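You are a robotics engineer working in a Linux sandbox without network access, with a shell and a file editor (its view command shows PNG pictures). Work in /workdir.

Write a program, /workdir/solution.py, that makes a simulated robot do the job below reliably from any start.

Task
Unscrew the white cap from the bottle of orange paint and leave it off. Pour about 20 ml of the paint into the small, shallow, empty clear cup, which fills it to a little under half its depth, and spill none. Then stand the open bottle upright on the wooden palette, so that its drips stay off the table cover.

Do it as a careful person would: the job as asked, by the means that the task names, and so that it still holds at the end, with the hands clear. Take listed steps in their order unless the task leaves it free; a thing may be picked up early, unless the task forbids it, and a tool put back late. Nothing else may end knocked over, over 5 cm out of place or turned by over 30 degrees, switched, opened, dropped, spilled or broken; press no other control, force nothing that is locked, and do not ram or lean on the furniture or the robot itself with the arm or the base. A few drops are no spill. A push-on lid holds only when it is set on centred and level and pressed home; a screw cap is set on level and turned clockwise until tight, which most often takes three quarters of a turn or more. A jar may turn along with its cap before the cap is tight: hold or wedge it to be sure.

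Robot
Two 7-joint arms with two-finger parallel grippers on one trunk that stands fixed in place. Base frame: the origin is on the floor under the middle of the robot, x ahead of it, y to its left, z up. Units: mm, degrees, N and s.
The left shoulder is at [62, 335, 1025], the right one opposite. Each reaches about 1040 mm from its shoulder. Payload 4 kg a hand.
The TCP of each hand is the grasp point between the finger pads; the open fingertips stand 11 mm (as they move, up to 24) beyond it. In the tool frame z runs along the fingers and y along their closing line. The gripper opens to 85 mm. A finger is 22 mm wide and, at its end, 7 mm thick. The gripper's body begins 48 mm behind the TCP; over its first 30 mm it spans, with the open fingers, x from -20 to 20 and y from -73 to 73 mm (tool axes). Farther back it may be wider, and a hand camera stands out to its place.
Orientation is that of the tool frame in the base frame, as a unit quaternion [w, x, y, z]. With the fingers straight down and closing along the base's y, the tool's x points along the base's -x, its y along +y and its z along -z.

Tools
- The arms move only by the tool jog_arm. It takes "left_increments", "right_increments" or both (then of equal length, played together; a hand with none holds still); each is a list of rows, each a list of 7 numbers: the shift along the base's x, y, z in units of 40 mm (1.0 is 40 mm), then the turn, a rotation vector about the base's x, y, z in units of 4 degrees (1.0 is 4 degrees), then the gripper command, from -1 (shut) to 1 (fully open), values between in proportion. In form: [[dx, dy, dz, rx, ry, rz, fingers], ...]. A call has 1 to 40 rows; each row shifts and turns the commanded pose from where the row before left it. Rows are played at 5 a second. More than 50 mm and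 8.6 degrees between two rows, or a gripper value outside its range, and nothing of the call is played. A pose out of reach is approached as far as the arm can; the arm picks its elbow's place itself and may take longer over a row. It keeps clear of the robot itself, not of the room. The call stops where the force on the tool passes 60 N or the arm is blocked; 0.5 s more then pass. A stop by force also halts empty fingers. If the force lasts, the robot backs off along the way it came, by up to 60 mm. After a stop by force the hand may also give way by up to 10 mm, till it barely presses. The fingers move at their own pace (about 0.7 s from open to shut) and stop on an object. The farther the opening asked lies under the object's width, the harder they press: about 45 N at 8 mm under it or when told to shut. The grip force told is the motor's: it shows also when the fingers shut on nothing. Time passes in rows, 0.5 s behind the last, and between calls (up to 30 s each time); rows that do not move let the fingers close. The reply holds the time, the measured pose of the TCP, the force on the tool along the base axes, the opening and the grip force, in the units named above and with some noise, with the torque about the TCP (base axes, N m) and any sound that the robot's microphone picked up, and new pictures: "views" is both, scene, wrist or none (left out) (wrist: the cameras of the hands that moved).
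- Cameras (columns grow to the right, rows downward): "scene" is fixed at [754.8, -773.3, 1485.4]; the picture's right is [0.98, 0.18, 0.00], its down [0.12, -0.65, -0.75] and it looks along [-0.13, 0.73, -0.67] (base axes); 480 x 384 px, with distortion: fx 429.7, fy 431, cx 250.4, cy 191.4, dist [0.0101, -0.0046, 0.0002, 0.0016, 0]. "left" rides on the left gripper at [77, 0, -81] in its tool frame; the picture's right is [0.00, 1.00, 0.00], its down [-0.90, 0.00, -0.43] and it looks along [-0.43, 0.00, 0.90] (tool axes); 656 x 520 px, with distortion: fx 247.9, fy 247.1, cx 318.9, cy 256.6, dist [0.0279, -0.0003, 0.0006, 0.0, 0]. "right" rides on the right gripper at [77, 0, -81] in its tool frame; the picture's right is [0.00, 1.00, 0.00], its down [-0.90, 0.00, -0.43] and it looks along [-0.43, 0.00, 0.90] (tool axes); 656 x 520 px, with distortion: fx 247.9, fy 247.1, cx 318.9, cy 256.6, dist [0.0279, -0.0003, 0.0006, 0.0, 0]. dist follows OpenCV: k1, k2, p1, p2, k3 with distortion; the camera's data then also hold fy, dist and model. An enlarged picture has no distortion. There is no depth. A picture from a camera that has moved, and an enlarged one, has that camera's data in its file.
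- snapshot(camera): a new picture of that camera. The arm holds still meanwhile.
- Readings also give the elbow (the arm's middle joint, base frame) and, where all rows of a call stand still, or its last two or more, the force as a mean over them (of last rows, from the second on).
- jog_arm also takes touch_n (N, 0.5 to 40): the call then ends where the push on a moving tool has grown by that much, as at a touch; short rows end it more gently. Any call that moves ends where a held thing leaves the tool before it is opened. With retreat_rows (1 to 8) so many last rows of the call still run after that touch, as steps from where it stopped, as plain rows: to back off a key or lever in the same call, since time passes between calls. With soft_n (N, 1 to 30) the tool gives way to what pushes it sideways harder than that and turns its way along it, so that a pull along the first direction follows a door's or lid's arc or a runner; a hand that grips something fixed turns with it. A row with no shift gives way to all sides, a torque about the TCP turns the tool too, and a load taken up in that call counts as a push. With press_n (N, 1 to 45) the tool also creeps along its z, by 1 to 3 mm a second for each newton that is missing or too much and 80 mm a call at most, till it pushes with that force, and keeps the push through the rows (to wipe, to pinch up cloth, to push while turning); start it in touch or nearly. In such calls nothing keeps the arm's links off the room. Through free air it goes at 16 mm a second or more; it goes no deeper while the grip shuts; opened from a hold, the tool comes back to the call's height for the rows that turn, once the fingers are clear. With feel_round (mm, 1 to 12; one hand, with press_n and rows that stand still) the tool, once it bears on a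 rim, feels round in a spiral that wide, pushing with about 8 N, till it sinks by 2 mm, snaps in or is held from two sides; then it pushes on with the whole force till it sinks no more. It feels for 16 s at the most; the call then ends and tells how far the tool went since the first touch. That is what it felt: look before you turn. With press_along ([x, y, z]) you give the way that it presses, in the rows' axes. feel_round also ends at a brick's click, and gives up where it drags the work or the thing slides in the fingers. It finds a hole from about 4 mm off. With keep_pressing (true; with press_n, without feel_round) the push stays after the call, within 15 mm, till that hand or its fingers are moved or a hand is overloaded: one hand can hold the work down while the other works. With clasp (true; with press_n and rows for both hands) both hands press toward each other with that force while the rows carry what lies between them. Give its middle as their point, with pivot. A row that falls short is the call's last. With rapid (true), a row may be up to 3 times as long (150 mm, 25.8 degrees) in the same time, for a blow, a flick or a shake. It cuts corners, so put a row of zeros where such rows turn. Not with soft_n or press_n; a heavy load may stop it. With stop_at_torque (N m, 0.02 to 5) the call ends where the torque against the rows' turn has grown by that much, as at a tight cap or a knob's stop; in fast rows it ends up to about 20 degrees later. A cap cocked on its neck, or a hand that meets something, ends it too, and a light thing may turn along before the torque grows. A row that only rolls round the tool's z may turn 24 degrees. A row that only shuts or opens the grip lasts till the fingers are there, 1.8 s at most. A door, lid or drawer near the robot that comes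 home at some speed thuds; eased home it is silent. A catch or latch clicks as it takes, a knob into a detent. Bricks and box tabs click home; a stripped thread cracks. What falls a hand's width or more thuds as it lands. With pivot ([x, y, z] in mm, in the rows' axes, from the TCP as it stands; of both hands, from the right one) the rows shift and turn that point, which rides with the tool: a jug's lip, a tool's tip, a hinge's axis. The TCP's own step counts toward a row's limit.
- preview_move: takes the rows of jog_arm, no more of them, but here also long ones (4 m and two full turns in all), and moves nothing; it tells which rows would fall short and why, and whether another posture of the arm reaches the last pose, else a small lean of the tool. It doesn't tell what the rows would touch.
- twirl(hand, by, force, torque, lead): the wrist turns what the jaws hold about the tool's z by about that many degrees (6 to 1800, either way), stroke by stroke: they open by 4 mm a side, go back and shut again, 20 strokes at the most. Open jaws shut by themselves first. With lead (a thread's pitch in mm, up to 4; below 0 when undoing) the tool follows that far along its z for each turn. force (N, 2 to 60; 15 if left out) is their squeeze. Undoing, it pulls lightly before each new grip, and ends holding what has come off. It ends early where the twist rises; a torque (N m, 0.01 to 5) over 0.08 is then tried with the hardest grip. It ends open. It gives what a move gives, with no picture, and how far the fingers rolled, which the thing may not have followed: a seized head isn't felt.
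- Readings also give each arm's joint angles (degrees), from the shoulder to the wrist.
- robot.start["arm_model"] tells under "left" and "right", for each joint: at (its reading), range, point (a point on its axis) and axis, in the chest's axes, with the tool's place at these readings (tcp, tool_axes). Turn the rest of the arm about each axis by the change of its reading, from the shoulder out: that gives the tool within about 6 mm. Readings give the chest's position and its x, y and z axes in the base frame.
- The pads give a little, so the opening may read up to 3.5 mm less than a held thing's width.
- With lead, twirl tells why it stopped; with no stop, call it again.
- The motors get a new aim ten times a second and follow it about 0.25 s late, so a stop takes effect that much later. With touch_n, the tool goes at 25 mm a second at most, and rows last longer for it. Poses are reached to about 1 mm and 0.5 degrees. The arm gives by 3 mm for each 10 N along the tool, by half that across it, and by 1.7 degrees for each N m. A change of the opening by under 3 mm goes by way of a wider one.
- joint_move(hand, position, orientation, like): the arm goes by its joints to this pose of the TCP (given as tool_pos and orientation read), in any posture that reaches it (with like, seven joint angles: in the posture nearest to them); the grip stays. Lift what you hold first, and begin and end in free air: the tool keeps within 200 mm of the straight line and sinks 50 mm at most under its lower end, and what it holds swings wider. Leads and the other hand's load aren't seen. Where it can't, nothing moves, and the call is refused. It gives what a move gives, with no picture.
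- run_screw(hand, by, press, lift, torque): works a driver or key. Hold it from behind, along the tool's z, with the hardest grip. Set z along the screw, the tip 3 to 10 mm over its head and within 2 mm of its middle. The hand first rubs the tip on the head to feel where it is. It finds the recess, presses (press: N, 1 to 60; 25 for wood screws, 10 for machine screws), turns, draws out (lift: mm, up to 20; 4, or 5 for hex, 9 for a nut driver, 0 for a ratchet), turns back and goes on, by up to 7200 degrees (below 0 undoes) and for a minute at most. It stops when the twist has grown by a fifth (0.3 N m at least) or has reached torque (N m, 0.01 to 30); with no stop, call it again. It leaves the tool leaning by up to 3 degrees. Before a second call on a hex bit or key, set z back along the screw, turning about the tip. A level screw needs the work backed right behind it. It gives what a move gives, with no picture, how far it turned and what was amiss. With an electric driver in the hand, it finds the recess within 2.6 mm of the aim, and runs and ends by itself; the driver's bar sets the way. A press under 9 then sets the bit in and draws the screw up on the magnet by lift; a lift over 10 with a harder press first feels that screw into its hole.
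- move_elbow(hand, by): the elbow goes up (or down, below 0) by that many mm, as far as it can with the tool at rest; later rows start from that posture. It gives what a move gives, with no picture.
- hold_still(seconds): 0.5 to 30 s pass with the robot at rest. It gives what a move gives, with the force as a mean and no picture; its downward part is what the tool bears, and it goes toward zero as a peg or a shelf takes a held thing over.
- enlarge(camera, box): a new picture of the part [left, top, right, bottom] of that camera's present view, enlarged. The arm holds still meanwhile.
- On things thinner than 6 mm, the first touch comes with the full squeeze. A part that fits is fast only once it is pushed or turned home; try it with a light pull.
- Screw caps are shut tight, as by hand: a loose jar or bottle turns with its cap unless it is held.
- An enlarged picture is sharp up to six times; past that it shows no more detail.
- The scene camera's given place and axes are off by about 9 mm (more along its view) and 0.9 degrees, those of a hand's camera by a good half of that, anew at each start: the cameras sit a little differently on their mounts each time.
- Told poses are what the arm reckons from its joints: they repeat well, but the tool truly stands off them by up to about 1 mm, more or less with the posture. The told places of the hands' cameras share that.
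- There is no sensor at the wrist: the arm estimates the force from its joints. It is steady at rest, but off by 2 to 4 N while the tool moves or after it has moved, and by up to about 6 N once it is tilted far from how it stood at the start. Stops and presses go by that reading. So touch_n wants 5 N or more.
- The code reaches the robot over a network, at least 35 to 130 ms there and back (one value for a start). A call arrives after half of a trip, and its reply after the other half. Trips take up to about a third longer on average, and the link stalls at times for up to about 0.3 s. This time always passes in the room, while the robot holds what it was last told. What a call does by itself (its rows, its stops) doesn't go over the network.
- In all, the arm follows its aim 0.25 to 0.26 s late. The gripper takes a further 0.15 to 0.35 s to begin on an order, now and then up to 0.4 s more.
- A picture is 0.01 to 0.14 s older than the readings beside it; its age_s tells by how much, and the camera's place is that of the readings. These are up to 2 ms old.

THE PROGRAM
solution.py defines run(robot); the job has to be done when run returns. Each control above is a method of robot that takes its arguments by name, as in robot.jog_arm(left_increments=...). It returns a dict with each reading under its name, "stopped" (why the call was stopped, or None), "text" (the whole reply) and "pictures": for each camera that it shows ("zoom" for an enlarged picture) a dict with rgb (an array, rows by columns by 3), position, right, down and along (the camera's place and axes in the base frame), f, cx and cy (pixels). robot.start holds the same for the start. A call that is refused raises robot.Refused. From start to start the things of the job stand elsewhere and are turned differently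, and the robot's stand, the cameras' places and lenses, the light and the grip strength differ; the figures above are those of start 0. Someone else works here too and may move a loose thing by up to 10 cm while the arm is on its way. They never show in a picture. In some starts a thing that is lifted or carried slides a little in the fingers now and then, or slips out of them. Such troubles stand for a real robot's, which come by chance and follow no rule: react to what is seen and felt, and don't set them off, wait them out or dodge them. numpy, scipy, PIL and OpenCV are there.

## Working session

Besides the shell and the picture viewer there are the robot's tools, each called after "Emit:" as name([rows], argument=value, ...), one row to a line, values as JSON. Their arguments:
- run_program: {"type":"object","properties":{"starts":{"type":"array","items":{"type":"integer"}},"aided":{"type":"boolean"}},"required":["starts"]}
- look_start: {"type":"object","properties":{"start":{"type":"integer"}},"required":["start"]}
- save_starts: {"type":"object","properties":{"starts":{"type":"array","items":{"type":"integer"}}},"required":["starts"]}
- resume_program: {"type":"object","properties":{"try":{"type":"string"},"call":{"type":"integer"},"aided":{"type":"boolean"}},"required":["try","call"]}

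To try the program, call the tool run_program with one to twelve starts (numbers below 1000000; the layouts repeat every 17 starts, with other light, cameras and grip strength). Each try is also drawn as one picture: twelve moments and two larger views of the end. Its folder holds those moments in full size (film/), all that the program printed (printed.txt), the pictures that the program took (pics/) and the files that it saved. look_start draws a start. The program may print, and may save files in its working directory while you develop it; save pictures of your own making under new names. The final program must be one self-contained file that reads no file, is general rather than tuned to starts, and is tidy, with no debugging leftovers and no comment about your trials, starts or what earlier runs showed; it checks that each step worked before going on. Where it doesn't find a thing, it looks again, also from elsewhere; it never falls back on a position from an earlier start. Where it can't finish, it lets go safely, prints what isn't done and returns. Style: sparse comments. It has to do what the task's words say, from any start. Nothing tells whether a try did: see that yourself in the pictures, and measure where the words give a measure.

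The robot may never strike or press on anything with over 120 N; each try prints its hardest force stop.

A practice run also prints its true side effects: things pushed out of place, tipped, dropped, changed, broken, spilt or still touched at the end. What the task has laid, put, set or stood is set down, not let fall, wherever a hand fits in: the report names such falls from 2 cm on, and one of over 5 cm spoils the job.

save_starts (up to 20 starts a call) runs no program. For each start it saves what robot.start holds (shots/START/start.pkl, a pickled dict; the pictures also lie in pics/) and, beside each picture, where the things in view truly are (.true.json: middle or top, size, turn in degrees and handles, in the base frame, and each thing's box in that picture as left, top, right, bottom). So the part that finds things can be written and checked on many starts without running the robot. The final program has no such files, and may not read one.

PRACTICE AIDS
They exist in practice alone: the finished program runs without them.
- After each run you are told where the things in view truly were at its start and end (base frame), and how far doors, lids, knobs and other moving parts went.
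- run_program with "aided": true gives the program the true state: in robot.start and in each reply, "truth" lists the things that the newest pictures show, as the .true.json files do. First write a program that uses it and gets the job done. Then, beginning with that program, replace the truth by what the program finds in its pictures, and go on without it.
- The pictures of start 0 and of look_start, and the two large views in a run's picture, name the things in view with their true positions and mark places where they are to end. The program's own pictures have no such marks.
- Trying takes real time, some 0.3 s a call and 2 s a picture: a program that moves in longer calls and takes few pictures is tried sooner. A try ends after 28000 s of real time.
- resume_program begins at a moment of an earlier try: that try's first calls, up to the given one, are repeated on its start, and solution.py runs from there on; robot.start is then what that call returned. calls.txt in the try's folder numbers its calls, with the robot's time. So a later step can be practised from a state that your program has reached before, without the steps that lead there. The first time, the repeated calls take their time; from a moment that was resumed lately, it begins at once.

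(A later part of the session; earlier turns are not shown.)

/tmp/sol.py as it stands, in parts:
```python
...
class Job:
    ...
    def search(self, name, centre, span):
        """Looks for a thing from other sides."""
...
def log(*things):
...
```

Emit:
run_program(starts=[1,3,4,6,8,11,12,13,14,15,27,36], aided=true)

```text
start 1: the program ran to its end; ended at 203 s after 189 calls; force stops 0; side effects: none; picture: runs/015_start1/film.png
truly, at the start (base frame, mm): paint bottle middle [826.0, 27.0, 829.0], turned 163.0 degrees; portion cup middle [705.0, 95.0, 775.0], turned -175.0 degrees; paint palette middle [806.0, -255.0, 762.0], turned 135.0 degrees; round brush middle [501.0, 326.0, 828.0], turned -45.0 degrees; white wine glass middle [627.0, 213.0, 835.0], turned 135.0 degrees; small rinse cup middle [524.0, 303.0, 790.0], turned 135.0 degrees; bottle cap middle [826.0, 27.0, 892.0], turned 163.0 degrees
truly, at the end (base frame, mm): paint bottle middle [805.0, -257.0, 833.0], turned 144.0 degrees; portion cup middle [705.0, 95.0, 775.0], turned -175.0 degrees; paint palette middle [806.0, -255.0, 762.0], turned 135.0 degrees; white wine glass middle [627.0, 213.0, 835.0], turned 135.0 degrees; round brush middle [501.0, 326.0, 828.0], turned -45.0 degrees; cup lid middle [969.0, -171.0, 791.0], turned 20.0 degrees; cup of mauve paint middle [969.0, -171.0, 775.0], turned 20.0 degrees; small rinse cup middle [524.0, 303.0, 790.0], turned 135.0 degrees; bottle cap middle [451.0, 174.0, 769.0], turned -69.0 degrees; cup lid middle [717.0, 238.0, 789.0], turned 58.0 degrees; cup of black paint middle [717.0, 238.0, 774.0], turned 58.0 degrees; cup lid middle [758.0, 184.0, 784.0], turned 22.0 degrees; small cup of black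 paint middle [758.0, 184.0, 771.0], turned 22.0 degrees; cup lid middle [669.0, 448.0, 791.0], turned -81.0 degrees; cup lid middle [997.0, 3.0, 761.0], turned -119.0 degrees; cup lid middle [941.0, 51.0, 761.0], turned 177.0 degrees
truly, parts that move: easel arm turns from 26 (shut) to 100 (open) degrees: 63 at the start, 63 to 63 on the way, 63 at the end
Done: the cap is off, the cup holds about 20.9 ml and the bottle stands on the palette.

start 3: the program ran to its end; ended at 232 s after 182 calls; force stops 0; side effects: none; picture: runs/015_start3/film.png
truly, at the start (base frame, mm): paint bottle middle [655.0, -54.0, 829.0], turned 134.0 degrees; portion cup middle [567.0, 136.0, 775.0], turned -127.0 degrees; paint palette middle [774.0, -308.0, 762.0], turned -44.0 degrees; round brush middle [501.0, 326.0, 828.0], turned -45.0 degrees; white wine glass middle [627.0, 213.0, 835.0], turned 135.0 degrees; small rinse cup middle [524.0, 303.0, 790.0], turned 135.0 degrees; bottle cap middle [655.0, -54.0, 892.0], turned 134.0 degrees; cup lid middle [717.0, 238.0, 789.0], turned 58.0 degrees; cup of black paint middle [717.0, 238.0, 774.0], turned 58.0 degrees
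truly, at the end (base frame, mm): paint bottle middle [770.0, -302.0, 833.0], turned 66.0 degrees; portion cup middle [567.0, 136.0, 775.0], turned -127.0 degrees; paint palette middle [774.0, -308.0, 762.0], turned -44.0 degrees; white wine glass middle [627.0, 213.0, 835.0], turned 135.0 degrees; round brush middle [501.0, 326.0, 828.0], turned -45.0 degrees; bottle cap middle [443.0, 197.0, 769.0], turned 56.0 degrees; small rinse cup middle [524.0, 303.0, 790.0], turned 135.0 degrees; cup lid middle [969.0, -171.0, 791.0], turned 20.0 degrees; cup of mauve paint middle [969.0, -171.0, 775.0], turned 20.0 degrees; easel arm middle [885.0, 296.0, 1079.0], turned to 63.0 degrees (shut 26.0, open 100.0); cup of black paint middle [717.0, 238.0, 774.0], turned 58.0 degrees; cup lid middle [758.0, 184.0, 784.0], turned 22.0 degrees; small cup of black paint middle [758.0, 184.0, 771.0], turned 22.0 degrees; easel arm middle [878.0, 431.0, 1083.0], turned to 63.0 degrees (shut 26.0, open 100.0)
truly, parts that move: easel arm turns from 26 (shut) to 100 (open) degrees: 63 at the start, 63 to 63 on the way, 63 at the end; easel arm turns from 26 (shut) to 100 (open) degrees: 63 at the start, 63 to 63 on the way, 63 at the end; easel arm turns from 26 (shut) to 100 (open) degrees: 63 at the start, 63 to 63 on the way, 63 at the end
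Done: the cap is off, the cup holds about 21.1 ml and the bottle stands on the palette.

start 4: the program ran to its end; ended at 213 s after 204 calls; force stops 0; side effects: none; picture: runs/015_start4/film.png
truly, at the start (base frame, mm): 
truly, at the end (base frame, mm): paint bottle middle [809.0, -258.0, 833.0], turned -65.0 degrees; portion cup middle [467.0, 191.0, 775.0], turned -85.0 degrees; paint palette middle [806.0, -255.0, 762.0], turned 135.0 degrees; white wine glass middle [627.0, 213.0, 835.0], turned 135.0 degrees; round brush middle [501.0, 326.0, 828.0], turned -45.0 degrees; cup lid middle [969.0, -171.0, 791.0], turned 20.0 degrees; cup of mauve paint middle [969.0, -171.0, 775.0], turned 20.0 degrees; cup lid middle [717.0, 238.0, 789.0], turned 58.0 degrees; small rinse cup middle [524.0, 303.0, 790.0], turned 135.0 degrees; cup of black paint middle [717.0, 238.0, 774.0], turned 58.0 degrees; cup lid middle [758.0, 184.0, 784.0], turned 22.0 degrees; sunset painting middle [972.0, 180.0, 1030.0], turned -44.0 degrees; small cup of black paint middle [758.0, 184.0, 771.0], turned 22.0 degrees; cup lid middle [669.0, 448.0, 791.0], turned -81.0 degrees; table easel middle [956.0, 195.0, 960.0], turned -44.0 degrees; bottle cap middle [565.0, 443.0, 769.0], turned 115.0 degrees
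truly, parts that move: easel arm turns from 26 (shut) to 100 (open) degrees: 63 at the start, 63 to 63 on the way, 63 at the end; easel arm turns from 26 (shut) to 100 (open) degrees: 63 at the start, 63 to 63 on the way, 63 at the end
Done: the cap is off, the cup holds about 20.6 ml and the bottle stands on the palette.

start 6: the program ran to its end; ended at 203 s after 183 calls; force stops 0; side effects: none; picture: runs/015_start6/film.png
truly, at the start (base frame, mm): paint bottle middle [654.0, -121.0, 829.0], turned 118.0 degrees; portion cup middle [634.0, 79.0, 775.0], turned 18.0 degrees; paint palette middle [771.0, -290.0, 762.0], turned 135.0 degrees; white wine glass middle [592.0, 178.0, 835.0], turned 135.0 degrees; round brush middle [466.0, 291.0, 828.0], turned -45.0 degrees; small rinse cup middle [489.0, 268.0, 790.0], turned 135.0 degrees; bottle cap middle [654.0, -121.0, 892.0], turned 118.0 degrees; cup lid middle [682.0, 203.0, 789.0], turned 58.0 degrees; cup of black paint middle [682.0, 203.0, 774.0], turned 58.0 degrees; cup lid middle [723.0, 149.0, 784.0], turned 22.0 degrees; small cup of black paint middle [723.0, 149.0, 771.0], turned 22.0 degrees
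truly, at the end (base frame, mm): paint bottle middle [767.0, -291.0, 833.0], turned 155.0 degrees; portion cup middle [634.0, 79.0, 775.0], turned 18.0 degrees; paint palette middle [771.0, -290.0, 762.0], turned 135.0 degrees; white wine glass middle [592.0, 178.0, 835.0], turned 135.0 degrees; cup lid middle [934.0, -207.0, 791.0], turned 20.0 degrees; round brush middle [466.0, 291.0, 828.0], turned -45.0 degrees; cup of mauve paint middle [934.0, -207.0, 775.0], turned 20.0 degrees; bottle cap middle [407.0, 169.0, 769.0], turned -77.0 degrees; small rinse cup middle [489.0, 268.0, 790.0], turned 135.0 degrees; cup lid middle [682.0, 203.0, 789.0], turned 58.0 degrees; cup of black paint middle [682.0, 203.0, 774.0], turned 58.0 degrees; cup lid middle [723.0, 149.0, 784.0], turned 22.0 degrees; cup lid middle [962.0, -33.0, 761.0], turned -119.0 degrees; small cup of black paint middle [723.0, 149.0, 771.0], turned 22.0 degrees
truly, parts that move: easel arm turns from 26 (shut) to 100 (open) degrees: 63 at the start, 63 to 63 on the way, 63 at the end
Done: the cap is off, the cup holds about 20.3 ml and the bottle stands on the palette.

start 8: the program ran to its end; ended at 254 s after 240 calls; force stops 0; side effects: none; picture: runs/015_start8/film.png
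truly, at the start (base frame, mm): paint bottle middle [835.0, -47.0, 829.0], turned -24.0 degrees; portion cup middle [698.0, 54.0, 775.0], turned -45.0 degrees; paint palette middle [756.0, -262.0, 762.0], turned -46.0 degrees; round brush middle [501.0, 326.0, 828.0], turned -45.0 degrees; white wine glass middle [627.0, 213.0, 835.0], turned 135.0 degrees; small rinse cup middle [524.0, 303.0, 790.0], turned 135.0 degrees; cup lid middle [717.0, 238.0, 789.0], turned 58.0 degrees; cup of black paint middle [717.0, 238.0, 774.0], turned 58.0 degrees
truly, at the end (base frame, mm): paint bottle middle [755.0, -257.0, 833.0], turned -55.0 degrees; portion cup middle [698.0, 54.0, 775.0], turned -45.0 degrees; paint palette middle [756.0, -262.0, 762.0], turned -46.0 degrees; white wine glass middle [627.0, 213.0, 835.0], turned 135.0 degrees; bottle cap middle [458.0, 172.0, 769.0], turned 112.0 degrees; round brush middle [501.0, 326.0, 828.0], turned -45.0 degrees; small rinse cup middle [524.0, 303.0, 790.0], turned 135.0 degrees; cup lid middle [717.0, 238.0, 789.0], turned 58.0 degrees; cup of black paint middle [717.0, 238.0, 774.0], turned 58.0 degrees; cup lid middle [758.0, 184.0, 784.0], turned 22.0 degrees; cup lid middle [969.0, -171.0, 791.0], turned 20.0 degrees; small cup of black paint middle [758.0, 184.0, 771.0], turned 22.0 degrees; cup of mauve paint middle [969.0, -171.0, 775.0], turned 20.0 degrees; cup lid middle [669.0, 448.0, 791.0], turned -81.0 degrees; table easel middle [956.0, 195.0, 960.0], turned -44.0 degrees; cup of lime paint middle [669.0, 448.0, 775.0], turned -81.0 degrees
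truly, parts that move: easel arm turns from 26 (shut) to 100 (open) degrees: 63 at the start, 63 to 63 on the way, 63 at the end
Done: the cap is off, the cup holds about 20.9 ml and the bottle stands on the palette.

start 11: the program ran to its end; ended at 271 s after 238 calls; force stops 0; side effects: none; picture: runs/015_start11/film.png
truly, at the start (base frame, mm): paint bottle middle [648.0, -546.0, 829.0], turned -84.0 degrees; portion cup middle [547.0, -419.0, 775.0], turned -166.0 degrees; paint palette middle [422.0, -689.0, 762.0], turned -90.0 degrees; bottle cap middle [648.0, -546.0, 892.0], turned -84.0 degrees; round brush middle [635.0, -124.0, 828.0], turned -90.0 degrees; cup lid middle [614.0, -807.0, 791.0], turned -25.0 degrees; sunset painting middle [865.0, -560.0, 1030.0], turned -89.0 degrees; small rinse cup middle [635.0, -156.0, 790.0], turned 90.0 degrees
truly, at the end (base frame, mm): paint bottle middle [425.0, -683.0, 833.0], turned -73.0 degrees; portion cup middle [547.0, -419.0, 775.0], turned -166.0 degrees; paint palette middle [422.0, -689.0, 762.0], turned -90.0 degrees; round brush middle [635.0, -124.0, 828.0], turned -90.0 degrees; white wine glass middle [644.0, -293.0, 835.0], turned 90.0 degrees; cup lid middle [614.0, -807.0, 791.0], turned -25.0 degrees; cup of mauve paint middle [614.0, -807.0, 775.0], turned -25.0 degrees; small rinse cup middle [635.0, -156.0, 790.0], turned 90.0 degrees; bottle cap middle [555.0, -110.0, 769.0], turned -147.0 degrees; cup lid middle [726.0, -339.0, 789.0], turned 13.0 degrees; cup of black paint middle [726.0, -339.0, 774.0], turned 13.0 degrees; easel arm middle [885.0, -416.0, 1079.0], turned to 63.0 degrees (shut 26.0, open 100.0)
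truly, parts that move: easel arm turns from 26 (shut) to 100 (open) degrees: 63 at the start, 63 to 63 on the way, 63 at the end
Done: the cap is off, the cup holds about 21.4 ml and the bottle stands on the palette.

start 12: the program ran to its end; ended at 235 s after 217 calls; force stops 0; side effects: none; picture: runs/015_start12/film.png
truly, at the start (base frame, mm): paint bottle middle [682.0, -449.0, 829.0], turned -6.0 degrees; portion cup middle [533.0, -378.0, 775.0], turned 48.0 degrees; paint palette middle [440.0, -700.0, 762.0], turned 90.0 degrees; round brush middle [635.0, -74.0, 828.0], turned -90.0 degrees; bottle cap middle [682.0, -449.0, 892.0], turned -6.0 degrees; small rinse cup middle [635.0, -106.0, 790.0], turned 90.0 degrees; white wine glass middle [644.0, -242.0, 835.0], turned 90.0 degrees
truly, at the end (base frame, mm): paint bottle middle [439.0, -700.0, 833.0], turned -36.0 degrees; portion cup middle [533.0, -378.0, 775.0], turned 48.0 degrees; paint palette middle [440.0, -700.0, 762.0], turned 90.0 degrees; white wine glass middle [644.0, -242.0, 835.0], turned 90.0 degrees; cup lid middle [615.0, -756.0, 791.0], turned -25.0 degrees; round brush middle [635.0, -74.0, 828.0], turned -90.0 degrees; cup of mauve paint middle [615.0, -756.0, 775.0], turned -25.0 degrees; small rinse cup middle [635.0, -106.0, 790.0], turned 90.0 degrees; bottle cap middle [523.0, -99.0, 769.0], turned -100.0 degrees; cup lid middle [726.0, -289.0, 789.0], turned 13.0 degrees; cup of black paint middle [726.0, -289.0, 774.0], turned 13.0 degrees; cup lid middle [717.0, -355.0, 784.0], turned -23.0 degrees; small cup of black paint middle [717.0, -355.0, 771.0], turned -23.0 degrees
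truly, parts that move: easel arm turns from 26 (shut) to 100 (open) degrees: 63 at the start, 63 to 63 on the way, 63 at the end
Done: the cap is off, the cup holds about 20.4 ml and the bottle stands on the palette.

start 13: the program ran to its end; ended at 202 s after 182 calls; force stops 0; side effects: none; picture: runs/015_start13/film.png
truly, at the start (base frame, mm): paint bottle middle [757.0, 2.0, 829.0], turned -6.0 degrees; portion cup middle [602.0, 43.0, 775.0], turned 158.0 degrees; paint palette middle [818.0, -332.0, 762.0], turned 142.0 degrees; round brush middle [537.0, 291.0, 828.0], turned -45.0 degrees; white wine glass middle [662.0, 178.0, 835.0], turned 135.0 degrees; small rinse cup middle [559.0, 268.0, 790.0], turned 135.0 degrees; bottle cap middle [757.0, 2.0, 892.0], turned -6.0 degrees; cup lid middle [753.0, 203.0, 789.0], turned 58.0 degrees
truly, at the end (base frame, mm): paint bottle middle [820.0, -335.0, 833.0], turned -48.0 degrees; portion cup middle [602.0, 43.0, 775.0], turned 158.0 degrees; paint palette middle [818.0, -332.0, 762.0], turned 142.0 degrees; white wine glass middle [662.0, 178.0, 835.0], turned 135.0 degrees; round brush middle [537.0, 291.0, 828.0], turned -45.0 degrees; cup lid middle [1005.0, -207.0, 791.0], turned 20.0 degrees; small rinse cup middle [559.0, 268.0, 790.0], turned 135.0 degrees; cup of mauve paint middle [1005.0, -207.0, 775.0], turned 20.0 degrees; bottle cap middle [478.0, 155.0, 769.0], turned 119.0 degrees; cup lid middle [753.0, 203.0, 789.0], turned 58.0 degrees; cup of black paint middle [753.0, 203.0, 774.0], turned 58.0 degrees; cup lid middle [793.0, 149.0, 784.0], turned 22.0 degrees; small cup of black paint middle [793.0, 149.0, 771.0], turned 22.0 degrees;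 easel arm middle [913.0, 396.0, 1083.0], turned to 63.0 degrees (shut 26.0, open 100.0); sunset painting middle [1007.0, 145.0, 1030.0], turned -44.0 degrees
truly, parts that move: easel arm turns from 26 (shut) to 100 (open) degrees: 63 at the start, 63 to 63 on the way, 63 at the end
Done: the cap is off, the cup holds about 20.2 ml and the bottle stands on the palette.

start 14: the program ran to its end; ended at 192 s after 176 calls; force stops 0; side effects: none; picture: runs/015_start14/film.png
truly, at the start (base frame, mm): paint bottle middle [800.0, -54.0, 829.0], turned 20.0 degrees; portion cup middle [503.0, 40.0, 775.0], turned 32.0 degrees; paint palette middle [600.0, -189.0, 762.0], turned -37.0 degrees; white wine glass middle [556.0, 213.0, 835.0], turned 135.0 degrees; round brush middle [431.0, 326.0, 828.0], turned -45.0 degrees; small rinse cup middle [453.0, 303.0, 790.0], turned 135.0 degrees; cup lid middle [647.0, 238.0, 789.0], turned 58.0 degrees; cup of black paint middle [647.0, 238.0, 774.0], turned 58.0 degrees; cup lid middle [687.0, 184.0, 784.0], turned 22.0 degrees; small cup of black paint middle [687.0, 184.0, 771.0], turned 22.0 degrees
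truly, at the end (base frame, mm): paint bottle middle [598.0, -185.0, 833.0], turned 68.0 degrees; portion cup middle [503.0, 40.0, 775.0], turned 32.0 degrees; paint palette middle [600.0, -189.0, 762.0], turned -37.0 degrees; round brush middle [431.0, 326.0, 828.0], turned -45.0 degrees; white wine glass middle [556.0, 213.0, 835.0], turned 135.0 degrees; small rinse cup middle [453.0, 303.0, 790.0], turned 135.0 degrees; bottle cap middle [383.0, 153.0, 769.0], turned 139.0 degrees; cup lid middle [647.0, 238.0, 789.0], turned 58.0 degrees; cup of black paint middle [647.0, 238.0, 774.0], turned 58.0 degrees; cup lid middle [899.0, -171.0, 791.0], turned 20.0 degrees; cup of mauve paint middle [899.0, -171.0, 775.0], turned 20.0 degrees; cup lid middle [687.0, 184.0, 784.0], turned 22.0 degrees; cup lid middle [599.0, 448.0, 791.0], turned -81.0 degrees; small cup of black paint middle [687.0, 184.0, 771.0], turned 22.0 degrees; cup of lime paint middle [599.0, 448.0, 775.0], turned -81.0 degrees; easel arm middle [814.0, 296.0, 1079.0], turned to 63.0 degrees (shut 26.0, open 100.0)
truly, parts that move: easel arm turns from 26 (shut) to 100 (open) degrees: 63 at the start, 63 to 63 on the way, 63 at the end
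Done: the cap is off, the cup holds about 22.2 ml and the bottle stands on the palette.

start 15: the program ran to its end; ended at 209 s after 192 calls; force stops 0; side effects: none; picture: runs/015_start15/film.png
truly, at the start (base frame, mm): paint bottle middle [718.0, 112.0, 829.0], turned 56.0 degrees; portion cup middle [849.0, 56.0, 775.0], turned -139.0 degrees; paint palette middle [819.0, -276.0, 762.0], turned 133.0 degrees; round brush middle [572.0, 326.0, 828.0], turned -45.0 degrees; bottle cap middle [718.0, 112.0, 892.0], turned 56.0 degrees; small rinse cup middle [595.0, 303.0, 790.0], turned 135.0 degrees; white wine glass middle [698.0, 213.0, 835.0], turned 135.0 degrees
truly, at the end (base frame, mm): paint bottle middle [821.0, -282.0, 833.0], turned -25.0 degrees; portion cup middle [849.0, 56.0, 775.0], turned -139.0 degrees; paint palette middle [819.0, -276.0, 762.0], turned 133.0 degrees; white wine glass middle [698.0, 213.0, 835.0], turned 135.0 degrees; round brush middle [572.0, 326.0, 828.0], turned -45.0 degrees; small rinse cup middle [595.0, 303.0, 790.0], turned 135.0 degrees; bottle cap middle [510.0, 208.0, 769.0], turned -40.0 degrees; cup lid middle [788.0, 238.0, 789.0], turned 58.0 degrees; cup lid middle [1040.0, -171.0, 791.0], turned 20.0 degrees; cup of mauve paint middle [1040.0, -171.0, 775.0], turned 20.0 degrees; cup of black paint middle [788.0, 238.0, 774.0], turned 58.0 degrees; cup lid middle [829.0, 184.0, 784.0], turned 22.0 degrees; small cup of black paint middle [829.0, 184.0, 771.0], turned 22.0 degrees; cup lid middle [740.0, 448.0, 791.0], turned -81.0 degrees; sunset painting middle [1043.0, 180.0, 1030.0], turned -44.0 degrees; cup of lime paint middle [740.0, 448.0, 775.0], turned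 -81.0 degrees
truly, parts that move: easel arm turns from 26 (shut) to 100 (open) degrees: 63 at the start, 63 to 63 on the way, 63 at the end
Done: the cap is off, the cup holds about 20.8 ml and the bottle stands on the palette.

start 27: the program ran to its end; ended at 264 s after 233 calls; force stops 0; side effects: none; picture: runs/015_start27/film.png
truly, at the start (base frame, mm): paint bottle middle [554.0, -512.0, 829.0], turned -172.0 degrees; portion cup middle [510.0, -234.0, 775.0], turned 68.0 degrees; paint palette middle [366.0, -702.0, 762.0], turned 90.0 degrees; bottle cap middle [554.0, -512.0, 892.0], turned -172.0 degrees; round brush middle [585.0, -74.0, 828.0], turned -90.0 degrees; white wine glass middle [594.0, -243.0, 835.0], turned 90.0 degrees; small rinse cup middle [585.0, -106.0, 790.0], turned 90.0 degrees; sunset painting middle [815.0, -510.0, 1030.0], turned -89.0 degrees; cup lid middle [676.0, -289.0, 789.0], turned 13.0 degrees; cup of black paint middle [676.0, -289.0, 774.0], turned 13.0 degrees; table easel middle [813.0, -488.0, 960.0], turned -89.0 degrees; cup lid middle [790.0, -107.0, 791.0], turned -126.0 degrees; cup lid middle [666.0, -356.0, 784.0], turned -23.0 degrees; cup of lime paint middle [790.0, -107.0, 775.0], turned -126.0 degrees
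truly, at the end (base frame, mm): paint bottle middle [383.0, -704.0, 833.0], turned 137.0 degrees; portion cup middle [510.0, -234.0, 775.0], turned 68.0 degrees; paint palette middle [366.0, -702.0, 762.0], turned 90.0 degrees; cup lid middle [564.0, -757.0, 791.0], turned -25.0 degrees; cup of mauve paint middle [564.0, -757.0, 775.0], turned -25.0 degrees
truly, parts that move: easel arm turns from 26 (shut) to 100 (open) degrees: 63 at the start, 63 to 63 on the way, 63 at the end
Done: the cap is off, the cup holds about 20.6 ml and the bottle stands on the palette.

start 36: the program ran to its end; ended at 222 s after 179 calls; force stops 0; side effects: none; picture: runs/015_start36/film.png
truly, at the start (base frame, mm): paint bottle middle [689.0, -62.0, 829.0], turned 130.0 degrees; portion cup middle [565.0, 138.0, 775.0], turned 127.0 degrees; paint palette middle [806.0, -255.0, 762.0], turned 135.0 degrees; white wine glass middle [627.0, 213.0, 835.0], turned 135.0 degrees; round brush middle [501.0, 326.0, 828.0], turned -45.0 degrees; bottle cap middle [689.0, -62.0, 892.0], turned 130.0 degrees; small rinse cup middle [524.0, 303.0, 790.0], turned 135.0 degrees; cup lid middle [717.0, 238.0, 789.0], turned 58.0 degrees
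truly, at the end (base frame, mm): paint bottle middle [807.0, -258.0, 833.0], turned 85.0 degrees; portion cup middle [565.0, 138.0, 775.0], turned 127.0 degrees; paint palette middle [806.0, -255.0, 762.0], turned 135.0 degrees; white wine glass middle [627.0, 213.0, 835.0], turned 135.0 degrees; round brush middle [501.0, 326.0, 828.0], turned -45.0 degrees; cup lid middle [969.0, -171.0, 791.0], turned 20.0 degrees; cup of mauve paint middle [969.0, -171.0, 775.0], turned 20.0 degrees; small rinse cup middle [524.0, 303.0, 790.0], turned 135.0 degrees; bottle cap middle [440.0, 198.0, 769.0], turned 59.0 degrees; cup lid middle [717.0, 238.0, 789.0], turned 58.0 degrees; cup of black paint middle [717.0, 238.0, 774.0], turned 58.0 degrees; cup lid middle [758.0, 184.0, 784.0], turned 22.0 degrees; small cup of black paint middle [758.0, 184.0, 771.0], turned 22.0 degrees; easel arm middle [878.0, 431.0, 1083.0], turned to 63.0 degrees (shut 26.0, open 100.0); cup lid middle [669.0, 448.0, 791.0], turned -81.0 degrees; cup lid middle [997.0, 3.0, 761.0], turned -119.0 degrees
truly, parts that move: easel arm turns from 26 (shut) to 100 (open) degrees: 63 at the start, 63 to 63 on the way, 63 at the end
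Done: the cap is off, the cup holds about 20.7 ml and the bottle stands on the palette.
```

```bash
cd /workdir; cat > ev.py <<'EOF'
import sys,glob,re
for d in sorted(glob.glob(f'/workdir/runs/{sys.argv[1]}_*'),key=lambda d:int(d.split('start')[1])):
    L=open(d+'/log.txt').read().splitlines()
    print('==',d.split('/')[-1], 'flights', min(float(l.split()[3]) for l in L if re.match(r'\d+ watch',l)), 'watch', min(float(l.split()[2]) for l in L if re.match(r'\d+ watch',l)),
      'seatq',min(float(re.search(r'\] ([\d.]+) \[',l).group(1)) for l in L if '  seat' in l), 'twirl',[int(re.search(r't=(\d+)',b).group(1))-int(re.search(r't=(\d+)',a).group(1)) for a,b in zip([l for l in L if 'at cap' in l],[l for l in L if re.match(r'\d+ twirl',l)])],
      'tilt',[l.split()[3] for l in L if re.match(r'\d+ pour ',l)][-1:], 'pal',[l.split()[3:5] for l in L if 'on palette' in l])
    for i,l in enumerate(L):
        if re.search('MOVED|SLIP|SWING|ROLL|RIM|search|go failed',l) or ('STOP' in l and 'thread' not in l and 'as was asked' not in l):
            if re.search('MOVED|SLIP',l): print('   ',L[i-1][:220])
            print('   ',l[:220])
EOF
python3 ev.py 015
```

```text
== 015_start1 flights 40.0 watch 19.6 seatq 0.5 twirl [12] tilt ['81.60'] pal [['98.08', '0.00'], ['141.29', '0.00']]
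== 015_start3 flights 40.0 watch 19.8 seatq 0.48 twirl [29] tilt ['82.00'] pal [['80.63', '0.00'], ['130.60', '0.00']]
== 015_start4 flights 40.0 watch 19.8 seatq 0.4 twirl [13] tilt ['81.60'] pal [['106.48', '0.00'], ['131.41', '0.00']]
    37   seat [-0.1, -0.6, 17.8, 0.1] 0.40 [r t=64 p=[585.  60. 852.] j=[ 52.  66.   2. 117. -31. -86.  -3.] F=[-0. -0.  3.] op=60.5 ez=1197] TRUE [588.0, 94.0, 829.0] 0
    37 SLIP
== 015_start6 flights 40.0 watch 12.96 seatq 0.48 twirl [13] tilt ['82.00'] pal [['39.73', '0.00'], ['88.74', '0.00']]
== 015_start8 flights 40.0 watch 19.9 seatq 0.37 twirl [12] tilt ['81.80'] pal [['109.67', '0.00'], ['129.88', '0.00']]
    40   seat [11.7, -0.2, 18.6, -1.0] 0.42 [r t=73 p=[691. -53. 852.] j=[ 33.  66.  -2. 112. -24. -83.   3.] F=[ 2. -0.  7.] op=61.3 ez=1198] TRUE [707.0, -51.0, 829.0] 0
    40 SLIP
    55   seat [-0.5, -0.4, 16.3, 0.9] 0.37 [r t=86 p=[707. -50. 851.] j=[ 33.  66.  -1. 109. -23. -80.   3.] F=[ 0. -0.  5.] op=60.5 ez=1196] TRUE [710.0, -50.0, 829.0] 0
    55 SLIP
    113   seat [-4.4, 0.0, 5.4, -2.0] 0.60 [r t=160 p=[696.  -6. 849.] j=[ 46.  68.  -0.  98. -50. -75.  36.] F=[ 1. -0.  1.] op=59.9 ez=1183] TRUE [694.0, -11.0, 839.0] 25
    114 SLIP
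== 015_start11 flights 40.0 watch 19.6 seatq 0.31 twirl [28] tilt ['81.80'] pal [['83.89', '0.00'], ['113.23', '0.00']]
    79   seat [-1.8, 1.2, 0.8, 6.6] 0.49 [r t=148 p=[ 434. -196.  850.] j=[-38.  68. -10. 126. 101. -72.  12.] F=[-1.  0. -4.] op=60.1 ez=1182] TRUE [446.0, -417.0, 845.0] 0
    79 SLIP
    98   seat [3.3, -0.7, -0.6, -6.2] 0.51 [r t=164 p=[ 436. -277.  850.] j=[-48.  67.  -6. 125. 106. -75.  10.] F=[-0.  0. -3.] op=60.3 ez=1189] TRUE [446.0, -417.0, 845.0] 0
    98 SLIP
== 015_start12 flights 40.0 watch 19.52 seatq 0.41 twirl [29] tilt ['82.40'] pal [['96.80', '0.00'], ['101.80', '0.00']]
== 015_start13 flights 40.0 watch 20.0 seatq 0.44 twirl [12] tilt ['81.80'] pal [['96.07', '0.00'], ['141.59', '0.00']]
== 015_start14 flights 40.0 watch 19.8 seatq 0.45 twirl [11] tilt ['82.00'] pal [['104.87', '0.00'], ['128.38', '0.00']]
== 015_start15 flights 40.0 watch 19.7 seatq 0.46 twirl [29] tilt ['82.00'] pal [['105.15', '0.00'], ['143.98', '0.00']]
== 015_start27 flights 40.0 watch 20.0 seatq 0.47 twirl [28] tilt ['82.00'] pal [['56.18', '0.00'], ['112.79', '0.00']]
== 015_start36 flights 40.0 watch 19.9 seatq 0.46 twirl [29] tilt ['81.60'] pal [['88.79', '0.00'], ['118.62', '0.00']]
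```

```bash
cd /workdir && grep -vE "relook (cup|glass|pal)| pour |watch" runs/015_start8/log.txt | cut -c1-210 | sed -n 8,70p; grep -E "seat|closed|SLIP" runs/015_start11/log.txt | sed -E 's/j=\[[^]]*\]//' | cut -c1-200; ls runs/015_start11/pics | grep right.png | tr '\n' ' '
```

```text
17 fly [l t=52 p=[564. 238. 998.] j=[-17.  18.  -7. 116. -66.  38. 108.] F=[-0.  1.  0.] op=85.1 ez=1426]
18 fly [r t=55 p=[763. -58. 984.] j=[ 29.  49.  -0. 105. -22. -60.   9.] F=[0. 0. 5.] op=85.1 ez=1300]
20   relook bottle lr [837.6, -47.8] 0.59 2.99 TRUE [835.0, -47.0, 829.0] 0
23   relook bottle lr [838.0, -46.6] 0.75 1.31 TRUE [835.0, -47.0, 829.0] 0
26   relook bottle lr [837.8, -47.2] 0.68 0.72 TRUE [835.0, -47.0, 829.0] 0
30 closed [r t=63 p=[833. -48. 834.] j=[ 26.  72.   1.  85. -18. -62.   6.] F=[1. 2. 4.] op=61.6 ez=1157] [-1.4, -0.1, -1.2, -0.3] 0.44 TRUE [835.0, -47.0, 829.0] 0
30 route [[837.8, -47.2, 10.0], [623.8, -55.0, 10.0], [575.8, -7.0, 10.0]]
31 fly [l t=67 p=[548. 232. 995.] j=[-20.  31.  -8.  92. -43.  69. 116.] F=[-0.  0. -0.] op=85.1 ez=1386]
34   seat [-1.1, 0.1, 0.0, -0.5] 0.45 [r t=68 p=[834. -49. 849.] j=[ 26.  70.   1.  86. -19. -61.   7.] F=[1. 3. 1.] op=61.6 ez=1168] TRUE [836.0, -48.0, 844.0] 0
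37   seat [-1.3, -0.7, 0.4, -0.2] 0.44 [r t=70 p=[763. -49. 851.] j=[ 29.  67.  -0. 100. -20. -72.   5.] F=[1. 1. 1.] op=61.6 ez=1189] TRUE [765.0, -49.0, 846.0] 0
40   seat [11.7, -0.2, 18.6, -1.0] 0.42 [r t=73 p=[691. -53. 852.] j=[ 33.  66.  -2. 112. -24. -83.   3.] F=[ 2. -0.  7.] op=61.3 ez=1198] TRUE [707.0, -51.0, 829.0] 0
40 SLIP
41 set down [r t=74 p=[692. -53. 852.] j=[ 33.  66.  -2. 112. -24. -82.   3.] F=[2. 0. 8.] op=61.3 ez=1199] TRUE [707.0, -51.0, 829.0] 0
45   relook bottle lr [710.8, -49.9] 0.70 2.25 TRUE [707.0, -51.0, 829.0] 0
48   relook bottle lr [711.3, -49.2] 0.68 0.92 TRUE [707.0, -51.0, 829.0] 0
52 closed [r t=84 p=[707. -50. 834.] j=[ 32.  68.  -1. 108. -23. -81.   2.] F=[2. 1. 3.] op=60.8 ez=1181] [-2.1, 0.3, -0.4, -1.5] 0.44 TRUE [707.0, -50.0, 829.0] 0
52 route [[711.3, -49.2, 10.0], [611.8, -43.0, 10.0], [575.8, -7.0, 10.0]]
55   seat [-0.5, -0.4, 16.3, 0.9] 0.37 [r t=86 p=[707. -50. 851.] j=[ 33.  66.  -1. 109. -23. -80.   3.] F=[ 0. -0.  5.] op=60.5 ez=1196] TRUE [710.0, -50.0, 829.0] 0
55 SLIP
56 set down [r t=87 p=[708. -50. 851.] j=[ 33.  66.  -1. 109. -24. -80.   3.] F=[-1. -1. 10.] op=60.5 ez=1196] TRUE [710.0, -50.0, 829.0] 0
60   relook bottle lr [715.4, -47.3] 0.69 5.88 TRUE [711.0, -49.0, 829.0] 0
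63   relook bottle lr [715.4, -48.3] 0.71 0.95 TRUE [711.0, -49.0, 829.0] 0
67 closed [r t=97 p=[712. -49. 835.] j=[ 33.  68.  -0. 107. -24. -80.   2.] F=[ 1. -0.  4.] op=59.9 ez=1181] [-3.1, 0.2, -0.3, -0.9] 0.45 TRUE [711.0, -49.0, 829.0] 0
67 route [[715.4, -48.3, 10.0], [575.8, -7.0, 10.0]]
70   seat [-3.1, -0.1, -0.0, 0.1] 0.44 [r t=99 p=[711. -49. 849.] j=[ 33.  66.  -0. 108. -23. -79.   2.] F=[0. 0. 2.] op=59.9 ez=1194] TRUE [711.0, -49.0, 843.0] 0
73   seat [-2.9, 0.0, 0.3, 0.1] 0.44 [r t=101 p=[642. -28. 850.] j=[ 39.  66.  -4. 116. -31. -87.   2.] F=[0. 2. 3.] op=59.9 ez=1196] TRUE [711.0, -49.0, 843.0] 0
76   seat [-2.9, -0.1, -0.1, -0.2] 0.44 [r t=103 p=[572.  -8. 850.] j=[ 45.  67.  -9. 122. -39. -96.   1.] F=[-1.  1.  1.] op=59.9 ez=1190] TRUE [711.0, -49.0, 843.0] 0
79 set down [r t=106 p=[572.  -7. 834.] j=[ 45.  69.  -8. 121. -38. -96.  -0.] F=[-3.  1.  7.] op=59.9 ez=1174] TRUE [711.0, -49.0, 843.0] 0
80 fly [l t=110 p=[ 574.   -7. 1000.] j=[ 38.  46.  14.  47. -10.  89.   5.] F=[-0.  1.  0.] op=85.1 ez=1318]
84 at cap [l t=117 p=[574.  -7. 906.] j=[ 16.  56. -47.  57.  38.  81. 116.] F=[-0. -0.  0.] op=70.3 ez=1265]
85 STOP twirl it has come off its thread and is still held
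85 twirl [l t=129 p=[573.  -9. 914.] j=[  44.   49.   24.   58.  -17.   77. -163.] F=[-1. -0. -1.] op=48.4 ez=1299]
87 open 1.00
90 fly [l t=138 p=[ 455.  173. 1001.] j=[-17.  29. -59.  92.  26.  74. -24.] F=[ 0. -1.  1.] op=48.4 ez=1395]
92 STOP jog_arm stopped in row 5 (left hand): the force on the tool changed by as much as was asked; the commanded pose now lies on the row's line, as far along as the tool got
92 cap down [l t=142 p=[456. 173. 783.] j=[ -6.  46. -42. 109.  45.  43. -40.] F=[-1. -2.  1.] op=48.4 ez=1319]
95 route [[575.8, -7.0, 10.0], [683.8, -43.0, 0.0], [698.2, -26.1, 0.0]]
96 fly [l t=151 p=[507. 238. 998.] j=[-60.  32. -82. 114.  27.  34.  13.] F=[-1. -1. -1.] op=85.1 ez=1387]
99   seat [-3.1, -0.2, -0.4, 0.1] 0.65 [r t=152 p=[572.  -8. 849.] j=[ 45.  67.  -8. 122. -39. -95.   1.] F=[2. 2. 2.] op=59.9 ez=1190] TRUE [711.0, -49.0, 843.0] 0
102   seat [-3.4, 0.3, 0.1, -0.0] 0.65 [r t=154 p=[626. -25. 851.] j=[ 42.  66.  -6. 115. -40. -88.   4.] F=[0. 2. 1.] op=59.9 ez=1195] TRUE [625.0, -25.0, 845.0] 0
105   seat [-3.2, -0.1, 0.0, 0.2] 0.63 [r t=156 p=[679. -43. 850.] j=[ 38.  67.  -6. 107. -41. -83.   9.] F=[-0. -1.  1.] op=59.9 ez=1192] TRUE [679.0, -43.0, 844.0] 0
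108   seat [-3.1, 0.0, 0.3, 0.1] 0.62 [r t=157 p=[694. -26. 851.] j=[ 39.  67.  -6. 102. -42. -80.  11.] F=[ 1. -2.  2.] op=59.9 ez=1189] TRUE [694.0, -26.0, 845.0] 0
111 rim [698.8, 55.1] 0.29 TRUE [698.0, 54.0, 775.0] 0
113   seat [-4.4, 0.0, 5.4, -2.0] 0.60 [r t=160 p=[696.  -6. 849.] j=[ 46.  68.  -0.  98. -50. -75.  36.] F=[ 1. -0.  1.] op=59.9 ez=1183] TRUE [694.0, -11.0, 839.0] 25
114 SLIP
116 set down [r t=166 p=[694. -26. 842.] j=[ 39.  68.  -6. 102. -42. -80.  10.] F=[1. 1. 9.] op=59.9 ez=1182] TRUE [694.0, -11.0, 839.0] 25
120   relook bottle r [699.4, -24.7] 0.74 3.06 TRUE [695.0, -26.0, 829.0] 0
123   relook bottle r [698.1, -25.5] 0.73 1.54 TRUE [695.0, -26.0, 829.0] 0
127 closed [r t=175 p=[694. -26. 835.] j=[ 39.  69.  -6. 101. -43. -80.  10.] F=[-2. -2.  6.] op=59.9 ez=1176] [-1.2, 0.0, 0.1, -0.8] 0.64 TRUE [695.0, -26.0, 829.0] 0
127 route [[698.1, -25.5, 0.0], [698.8, -26.9, 0.0]]
130   seat [-0.9, 0.3, -0.3, -1.3] 0.61 [r t=177 p=[694. -25. 849.] j=[ 39.  67.  -5. 102. -42. -79.  11.] F=[-2. -1.  1.] op=59.9 ez=1189] TRUE [696.0, -25.0, 843.0] 1
133   seat [-0.7, 0.6, 0.2, -1.1] 0.61 [r t=179 p=[695. -28. 851.] j=[ 39.  67.  -5. 102. -42. -79.  11.] F=[-1. -1.  1.] op=59.9 ez=1190] TRUE [696.0, -27.0, 845.0] 1
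136 rim [698.8, 55.1] 0.29 TRUE [698.0, 54.0, 775.0] 0
138   seat [0.3, 0.7, 0.4, -2.0] 0.63 [r t=182 p=[696.  -7. 850.] j=[ 46.  68.   0.  97. -50. -75.  36.] F=[1. 0. 1.] op=59.9 ez=1183] TRUE [698.0, -10.0, 844.0] 25
140   seat [-1.6, -0.4, -0.2, 1.1] 0.62 [r t=185 p=[697.  -4. 850.] j=[ 50.  69.   5.  95. -55. -73.  58.] F=[1. 0. 1.] op=59.9 ez=1173] TRUE [699.0, -9.0, 846.0] 48
142   seat [-1.6, -0.5, -0.2, 1.1] 0.61 [r t=185 p=[697.  -4. 850.] j=[ 50.  69.   5.  95. -55. -73.  58.] F=[1. 0. 1.] op=59.9 ez=1173] TRUE [699.0, -9.0, 846.0] 48
145   seat [-1.5, -0.1, -0.1, 1.5] 0.61 [r t=187 p=[695.  -5. 850.] j=[ 51.  70.   6.  95. -56. -73.  62.] F=[ 1. -0.  2.] op=59.9 ez=1172] TRUE [696.0, -9.0, 846.0] 52
148   seat [-1.7, -0.3, 0.3, 1.1] 0.62 [r t=188 p=[695.  -6. 850.] j=[ 52.  70.   7.  95. -57. -72.  66.] F=[-0. -0.  2.] op=59.9 ez=1170] TRUE [697.0, -11.0, 846.0] 56
151   seat [-1.2, -0.6, 0.0, 1.6] 0.62 [r t=190 p=[695.  -7. 850.] j=[ 52.  70.   8.  95. -57. -72.  68.] F=[-0. -1.  3.] op=59.9 ez=1166] TRUE [697.0, -13.0, 847.0] 60
154   seat [-1.6, -0.6, -0.2, 1.3] 0.62 [r t=191 p=[694.  -9. 849.] j=[ 53.  70.   9.  95. -57. -72.  72.] F=[ 0. -1.  0.] op=59.9 ez=1165] TRUE [696.0, -14.0, 846.0] 65
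157   seat [-1.4, -0.2, 0.2, 1.7] 0.62 [r t=193 p=[695.  -9. 848.] j=[ 53.  71.  10.  94. -58. -72.  75.] F=[0. 0. 1.] op=59.9 ez=1160] TRUE [697.0, -14.0, 845.0] 68
160   seat [-1.3, -0.3, -0.1, 1.7] 0.62 [r t=195 p=[693.  -9. 845.] j=[ 54.  72.  11.  94. -59. -72.  80.] F=[1. 0. 2.] op=59.9 ez=1156] TRUE [695.0, -15.0, 843.0] 73
163   seat [-1.5, -0.5, 0.2, 1.3] 0.62 [r t=196 p=[694.  -9. 844.] j=[ 54.  72.  11.  94. -59. -72.  79.] F=[ 1. -0.  2.] op=59.9 ez=1154] TRUE [696.0, -15.0, 842.0] 73
30 closed [r t=56 p=[ 644. -549.  835.]  F=[-2. -1. -1.] op=60.1 ez=1175] [-0.9, -0.8, -1.8, -2.9] 0.34 TRUE [649.0, -547.0, 829.0] 0
34   seat [-1.0, -0.2, -0.0, 0.2] 0.34 [r t=61 p=[ 645. -550.  849.]  F=[-2. -0. -4.] op=60.1 ez=1188] TRUE [650.0, -548.0, 844.0] 1
37   seat [-0.1, 0.7, -0.8, 1.0] 0.31 [r t=63 p=[ 577. -532.  850.]  F=[-2. -1. -4.] op=60.1 ez=1195] TRUE [582.0, -529.0, 845.0] 0
40   seat [-0.1, 0.4, 0.3, -0.3] 0.33 [r t=65 p=[ 510. -513.  850.]  F=[-1. -0. -3.] op=60.1 ez=1196] TRUE [515.0, -510.0, 844.0] 0
43   seat [-0.3, 0.6, 1.1, -0.2] 0.33 [r t=68 p=[ 444. -496.  850.]  F=[-0. -1. -4.] op=60.1 ez=1198] TRUE [449.0, -492.0, 845.0] 0
46   seat [-0.4, 0.4, 0.6, -0.3] 0.35 [r t=70 p=[ 442. -421.  850.]  F=[-2. -2. -3.] op=60.1 ez=1197] TRUE [446.0, -417.0, 844.0] 0
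49   seat [-1.3, 0.7, 0.7, 3.5] 0.36 [r t=72 p=[ 439. -346.  850.]  F=[-2. -0. -3.] op=60.1 ez=1191] TRUE [446.0, -417.0, 845.0] 0
52   seat [-1.1, 0.6, 0.6, 3.2] 0.38 [r t=74 p=[ 437. -272.  850.]  F=[-2. -1. -2.] op=60.1 ez=1188] TRUE [446.0, -417.0, 845.0] 0
55   seat [-0.7, 1.0, 0.6, 0.8] 0.36 [r t=76 p=[ 434. -197.  849.]  F=[-1. -0. -2.] op=60.1 ez=1181] TRUE [446.0, -417.0, 845.0] 0
79   seat [-1.8, 1.2, 0.8, 6.6] 0.49 [r t=148 p=[ 434. -196.  850.]  F=[-1.  0. -4.] op=60.1 ez=1182] TRUE [446.0, -417.0, 845.0] 0
79 SLIP
92 closed [r t=160 p=[ 429. -199.  834.]  F=[-1.  0. -0.] op=60.3 ez=1162] [0.0, 0.2, -2.0, 6.5] 0.49 TRUE [446.0, -417.0, 845.0] 0
95   seat [-0.1, 0.1, -0.1, 0.0] 0.49 [r t=162 p=[ 430. -198.  850.]  F=[-2.  0. -4.] op=60.3 ez=1181] TRUE [446.0, -417.0, 845.0] 0
98   seat [3.3, -0.7, -0.6, -6.2] 0.51 [r t=164 p=[ 436. -277.  850.]  F=[-0.  0. -3.] op=60.3 ez=1189] TRUE [446.0, -417.0, 845.0] 0
98 SLIP
111 closed [r t=177 p=[ 438. -272.  834.]  F=[-2. -1.  1.] op=60.1 ez=1170] [0.5, 0.2, -2.4, -1.3] 0.52 TRUE [446.0, -417.0, 845.0] 0
114   seat [-0.3, -0.1, -0.1, -0.2] 0.52 [r t=180 p=[ 438. -271.  850.]  F=[-2.  1. -3.] op=60.1 ez=1185] TRUE [446.0, -417.0, 845.0] 0
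117   seat [0.8, -0.3, 0.8, 0.3] 0.50 [r t=182 p=[ 444. -350.  850.]  F=[-1.  1. -2.] op=60.1 ez=1193] TRUE [446.0, -417.0, 845.0] 0
120   seat [0.6, -0.1, -0.1, 1.6] 0.52 [r t=184 p=[ 451. -429.  849.]  F=[-2.  1. -1.] op=60.1 ez=1196] TRUE [455.0, -424.0, 844.0] 0
123   seat [0.3, 0.0, 0.5, 0.8] 0.59 [r t=187 p=[ 456. -507.  850.]  F=[-2. -0. -4.] op=60.1 ez=1198] TRUE [461.0, -503.0, 845.0] 0
126   seat [-0.1, -0.1, 0.1, 0.9] 0.53 [r t=189 p=[ 511. -519.  850.]  F=[-3.  0. -4.] op=60.1 ez=1194] TRUE [516.0, -515.0, 845.0] 0
129   seat [-0.3, -0.4, 0.0, 1.1] 0.52 [r t=191 p=[ 563. -531.  851.]  F=[-2.  1. -2.] op=60.1 ez=1195] TRUE [569.0, -528.0, 846.0] 1
132   seat [-0.5, -0.5, -0.2, 1.1] 0.54 [r t=193 p=[ 584. -493.  850.]  F=[-3. -2. -4.] op=60.1 ez=1193] TRUE [590.0, -490.0, 845.0] 0
137   seat [-0.2, -0.9, 0.1, 0.8] 0.53 [r t=197 p=[ 573. -476.  850.]  F=[-1. -2. -3.] op=60.1 ez=1193] TRUE [580.0, -474.0, 845.0] 25
139   seat [0.1, -1.3, 0.1, 0.7] 0.54 [r t=199 p=[ 572. -472.  850.]  F=[-0.  0. -3.] op=60.1 ez=1182] TRUE [580.0, -474.0, 845.0] 25
141   seat [-0.0, -1.5, 0.1, 0.7] 0.53 [r t=199 p=[ 572. -472.  850.]  F=[-0.  0. -3.] op=60.1 ez=1182] TRUE [580.0, -474.0, 845.0] 25
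144   seat [-0.0, -1.0, -0.2, 0.8] 0.55 [r t=201 p=[ 572. -473.  850.]  F=[-2. -0. -3.] op=60.1 ez=1180] TRUE [579.0, -473.0, 847.0] 52
147   seat [-0.1, -1.6, 0.2, 0.6] 0.57 [r t=203 p=[ 572. -474.  850.]  F=[-2.  1. -4.] op=60.1 ez=1180] TRUE [580.0, -475.0, 847.0] 57
150   seat [-0.1, -1.2, 0.2, 0.5] 0.56 [r t=205 p=[ 574. -475.  850.]  F=[-2. -1. -4.] op=60.1 ez=1178] TRUE [581.0, -476.0, 848.0] 60
153   seat [-0.9, -1.2, 0.3, 1.1] 0.55 [r t=206 p=[ 574. -475.  848.]  F=[ 0. -1. -3.] op=60.1 ez=1175] TRUE [582.0, -476.0, 846.0] 64
156   seat [-1.2, -1.9, 0.1, 2.3] 0.52 [r t=208 p=[ 575. -477.  846.]  F=[-2. -1. -4.] op=60.1 ez=1170] TRUE [582.0, -478.0, 845.0] 68
159   seat [-1.7, -1.6, 0.1, 3.5] 0.50 [r t=210 p=[ 574. -477.  846.]  F=[-2. -1. -2.] op=60.1 ez=1168] TRUE [581.0, -478.0, 845.0] 73
162   seat [-3.0, -1.7, -0.1, 4.7] 0.51 [r t=212 p=[ 573. -478.  844.]  F=[-2. -0. -2.] op=60.1 ez=1163] TRUE [581.0, -479.0, 843.0] 73
165   seat [-3.6, -1.6, -0.1, 4.8] 0.50 [r t=213 p=[ 573. -478.  845.]  F=[-2. -1. -4.] op=60.1 ez=1168] TRUE [581.0, -479.0, 844.0] 74
168   seat [-2.4, -0.9, 0.0, 3.5] 0.51 [r t=215 p=[ 573. -478.  844.]  F=[-2. -0. -3.] op=60.1 ez=1163] TRUE [581.0, -479.0, 843.0] 76
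171   seat [-3.3, -1.6, 0.1, 4.6] 0.51 [r t=216 p=[ 574. -477.  844.]  F=[-1. -1. -3.] op=60.1 ez=1161] TRUE [582.0, -478.0, 843.0] 76
174   seat [-2.8, -1.4, 0.4, 4.4] 0.51 [r t=218 p=[ 573. -477.  844.]  F=[-0. -0. -3.] op=60.1 ez=1163] TRUE [581.0, -478.0, 843.0] 77
177   seat [-2.4, -1.2, 0.2, 3.4] 0.51 [r t=219 p=[ 574. -477.  844.]  F=[-1.  1. -3.] op=60.1 ez=1162] TRUE [582.0, -478.0, 843.0] 78
207   seat [-1.0, -1.3, 0.4, 2.0] 0.51 [r t=242 p=[ 574. -477.  849.]  F=[-0. -1. -3.] op=60.1 ez=1173] TRUE [582.0, -477.0, 847.0] 67
212   seat [-0.3, -0.1, 0.1, 1.1] 0.51 [r t=252 p=[ 584. -493.  850.]  F=[-1. -1. -2.] op=60.1 ez=1193] TRUE [590.0, -489.0, 845.0] 0
215   seat [-0.2, -0.2, -0.0, 1.2] 0.49 [r t=254 p=[ 556. -536.  850.]  F=[-1.  1. -4.] op=60.1 ez=1193] TRUE [561.0, -532.0, 845.0] 0
218   seat [-0.3, -0.1, 0.0, 0.9] 0.48 [r t=256 p=[ 528. -579.  850.]  F=[-0.  1. -2.] op=60.1 ez=1190] TRUE [533.0, -576.0, 845.0] 0
221   seat [-0.9, -0.2, 0.4, 1.5] 0.53 [r t=258 p=[ 473. -632.  850.]  F=[-0. -0. -3.] op=60.1 ez=1184] TRUE [479.0, -629.0, 845.0] 0
224   seat [-0.1, -0.4, 0.2, 0.9] 0.57 [r t=260 p=[ 420. -686.  850.]  F=[-1.  0. -1.] op=60.1 ez=1171] TRUE [425.0, -683.0, 845.0] 0
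000_right.png 013_right.png 015_right.png 018_right.png 026_right.png 029_right.png 032_right.png 035_right.png 037_right.png 042_right.png 045_right.png 049_right.png 052_right.png 055_right.png 059_right.png 062_right.png 066_right.png 080_right.png 096_right.png 103_right.png 106_right.png 108_right.png 110_right.png 114_right.png 117_right.png 124_right.png 127_right.png 129_right.png 131_right.png 135_right.png 138_right.png 141_right.png 144_right.png 147_right.png 151_right.png 154_right.png 159_right.png 161_right.png 164_right.png 167_right.png 170_right.png 173_right.png 176_right.png 179_right.png 182_right.png 186_right.png 189_right.png 192_right.png 195_right.png 198_right.png 201_right.png 233_right.png 239_right.png 242_right.png 245_right.png 248_right.png 251_right.png 255_right.png 262_right.png 265_right.png 
```

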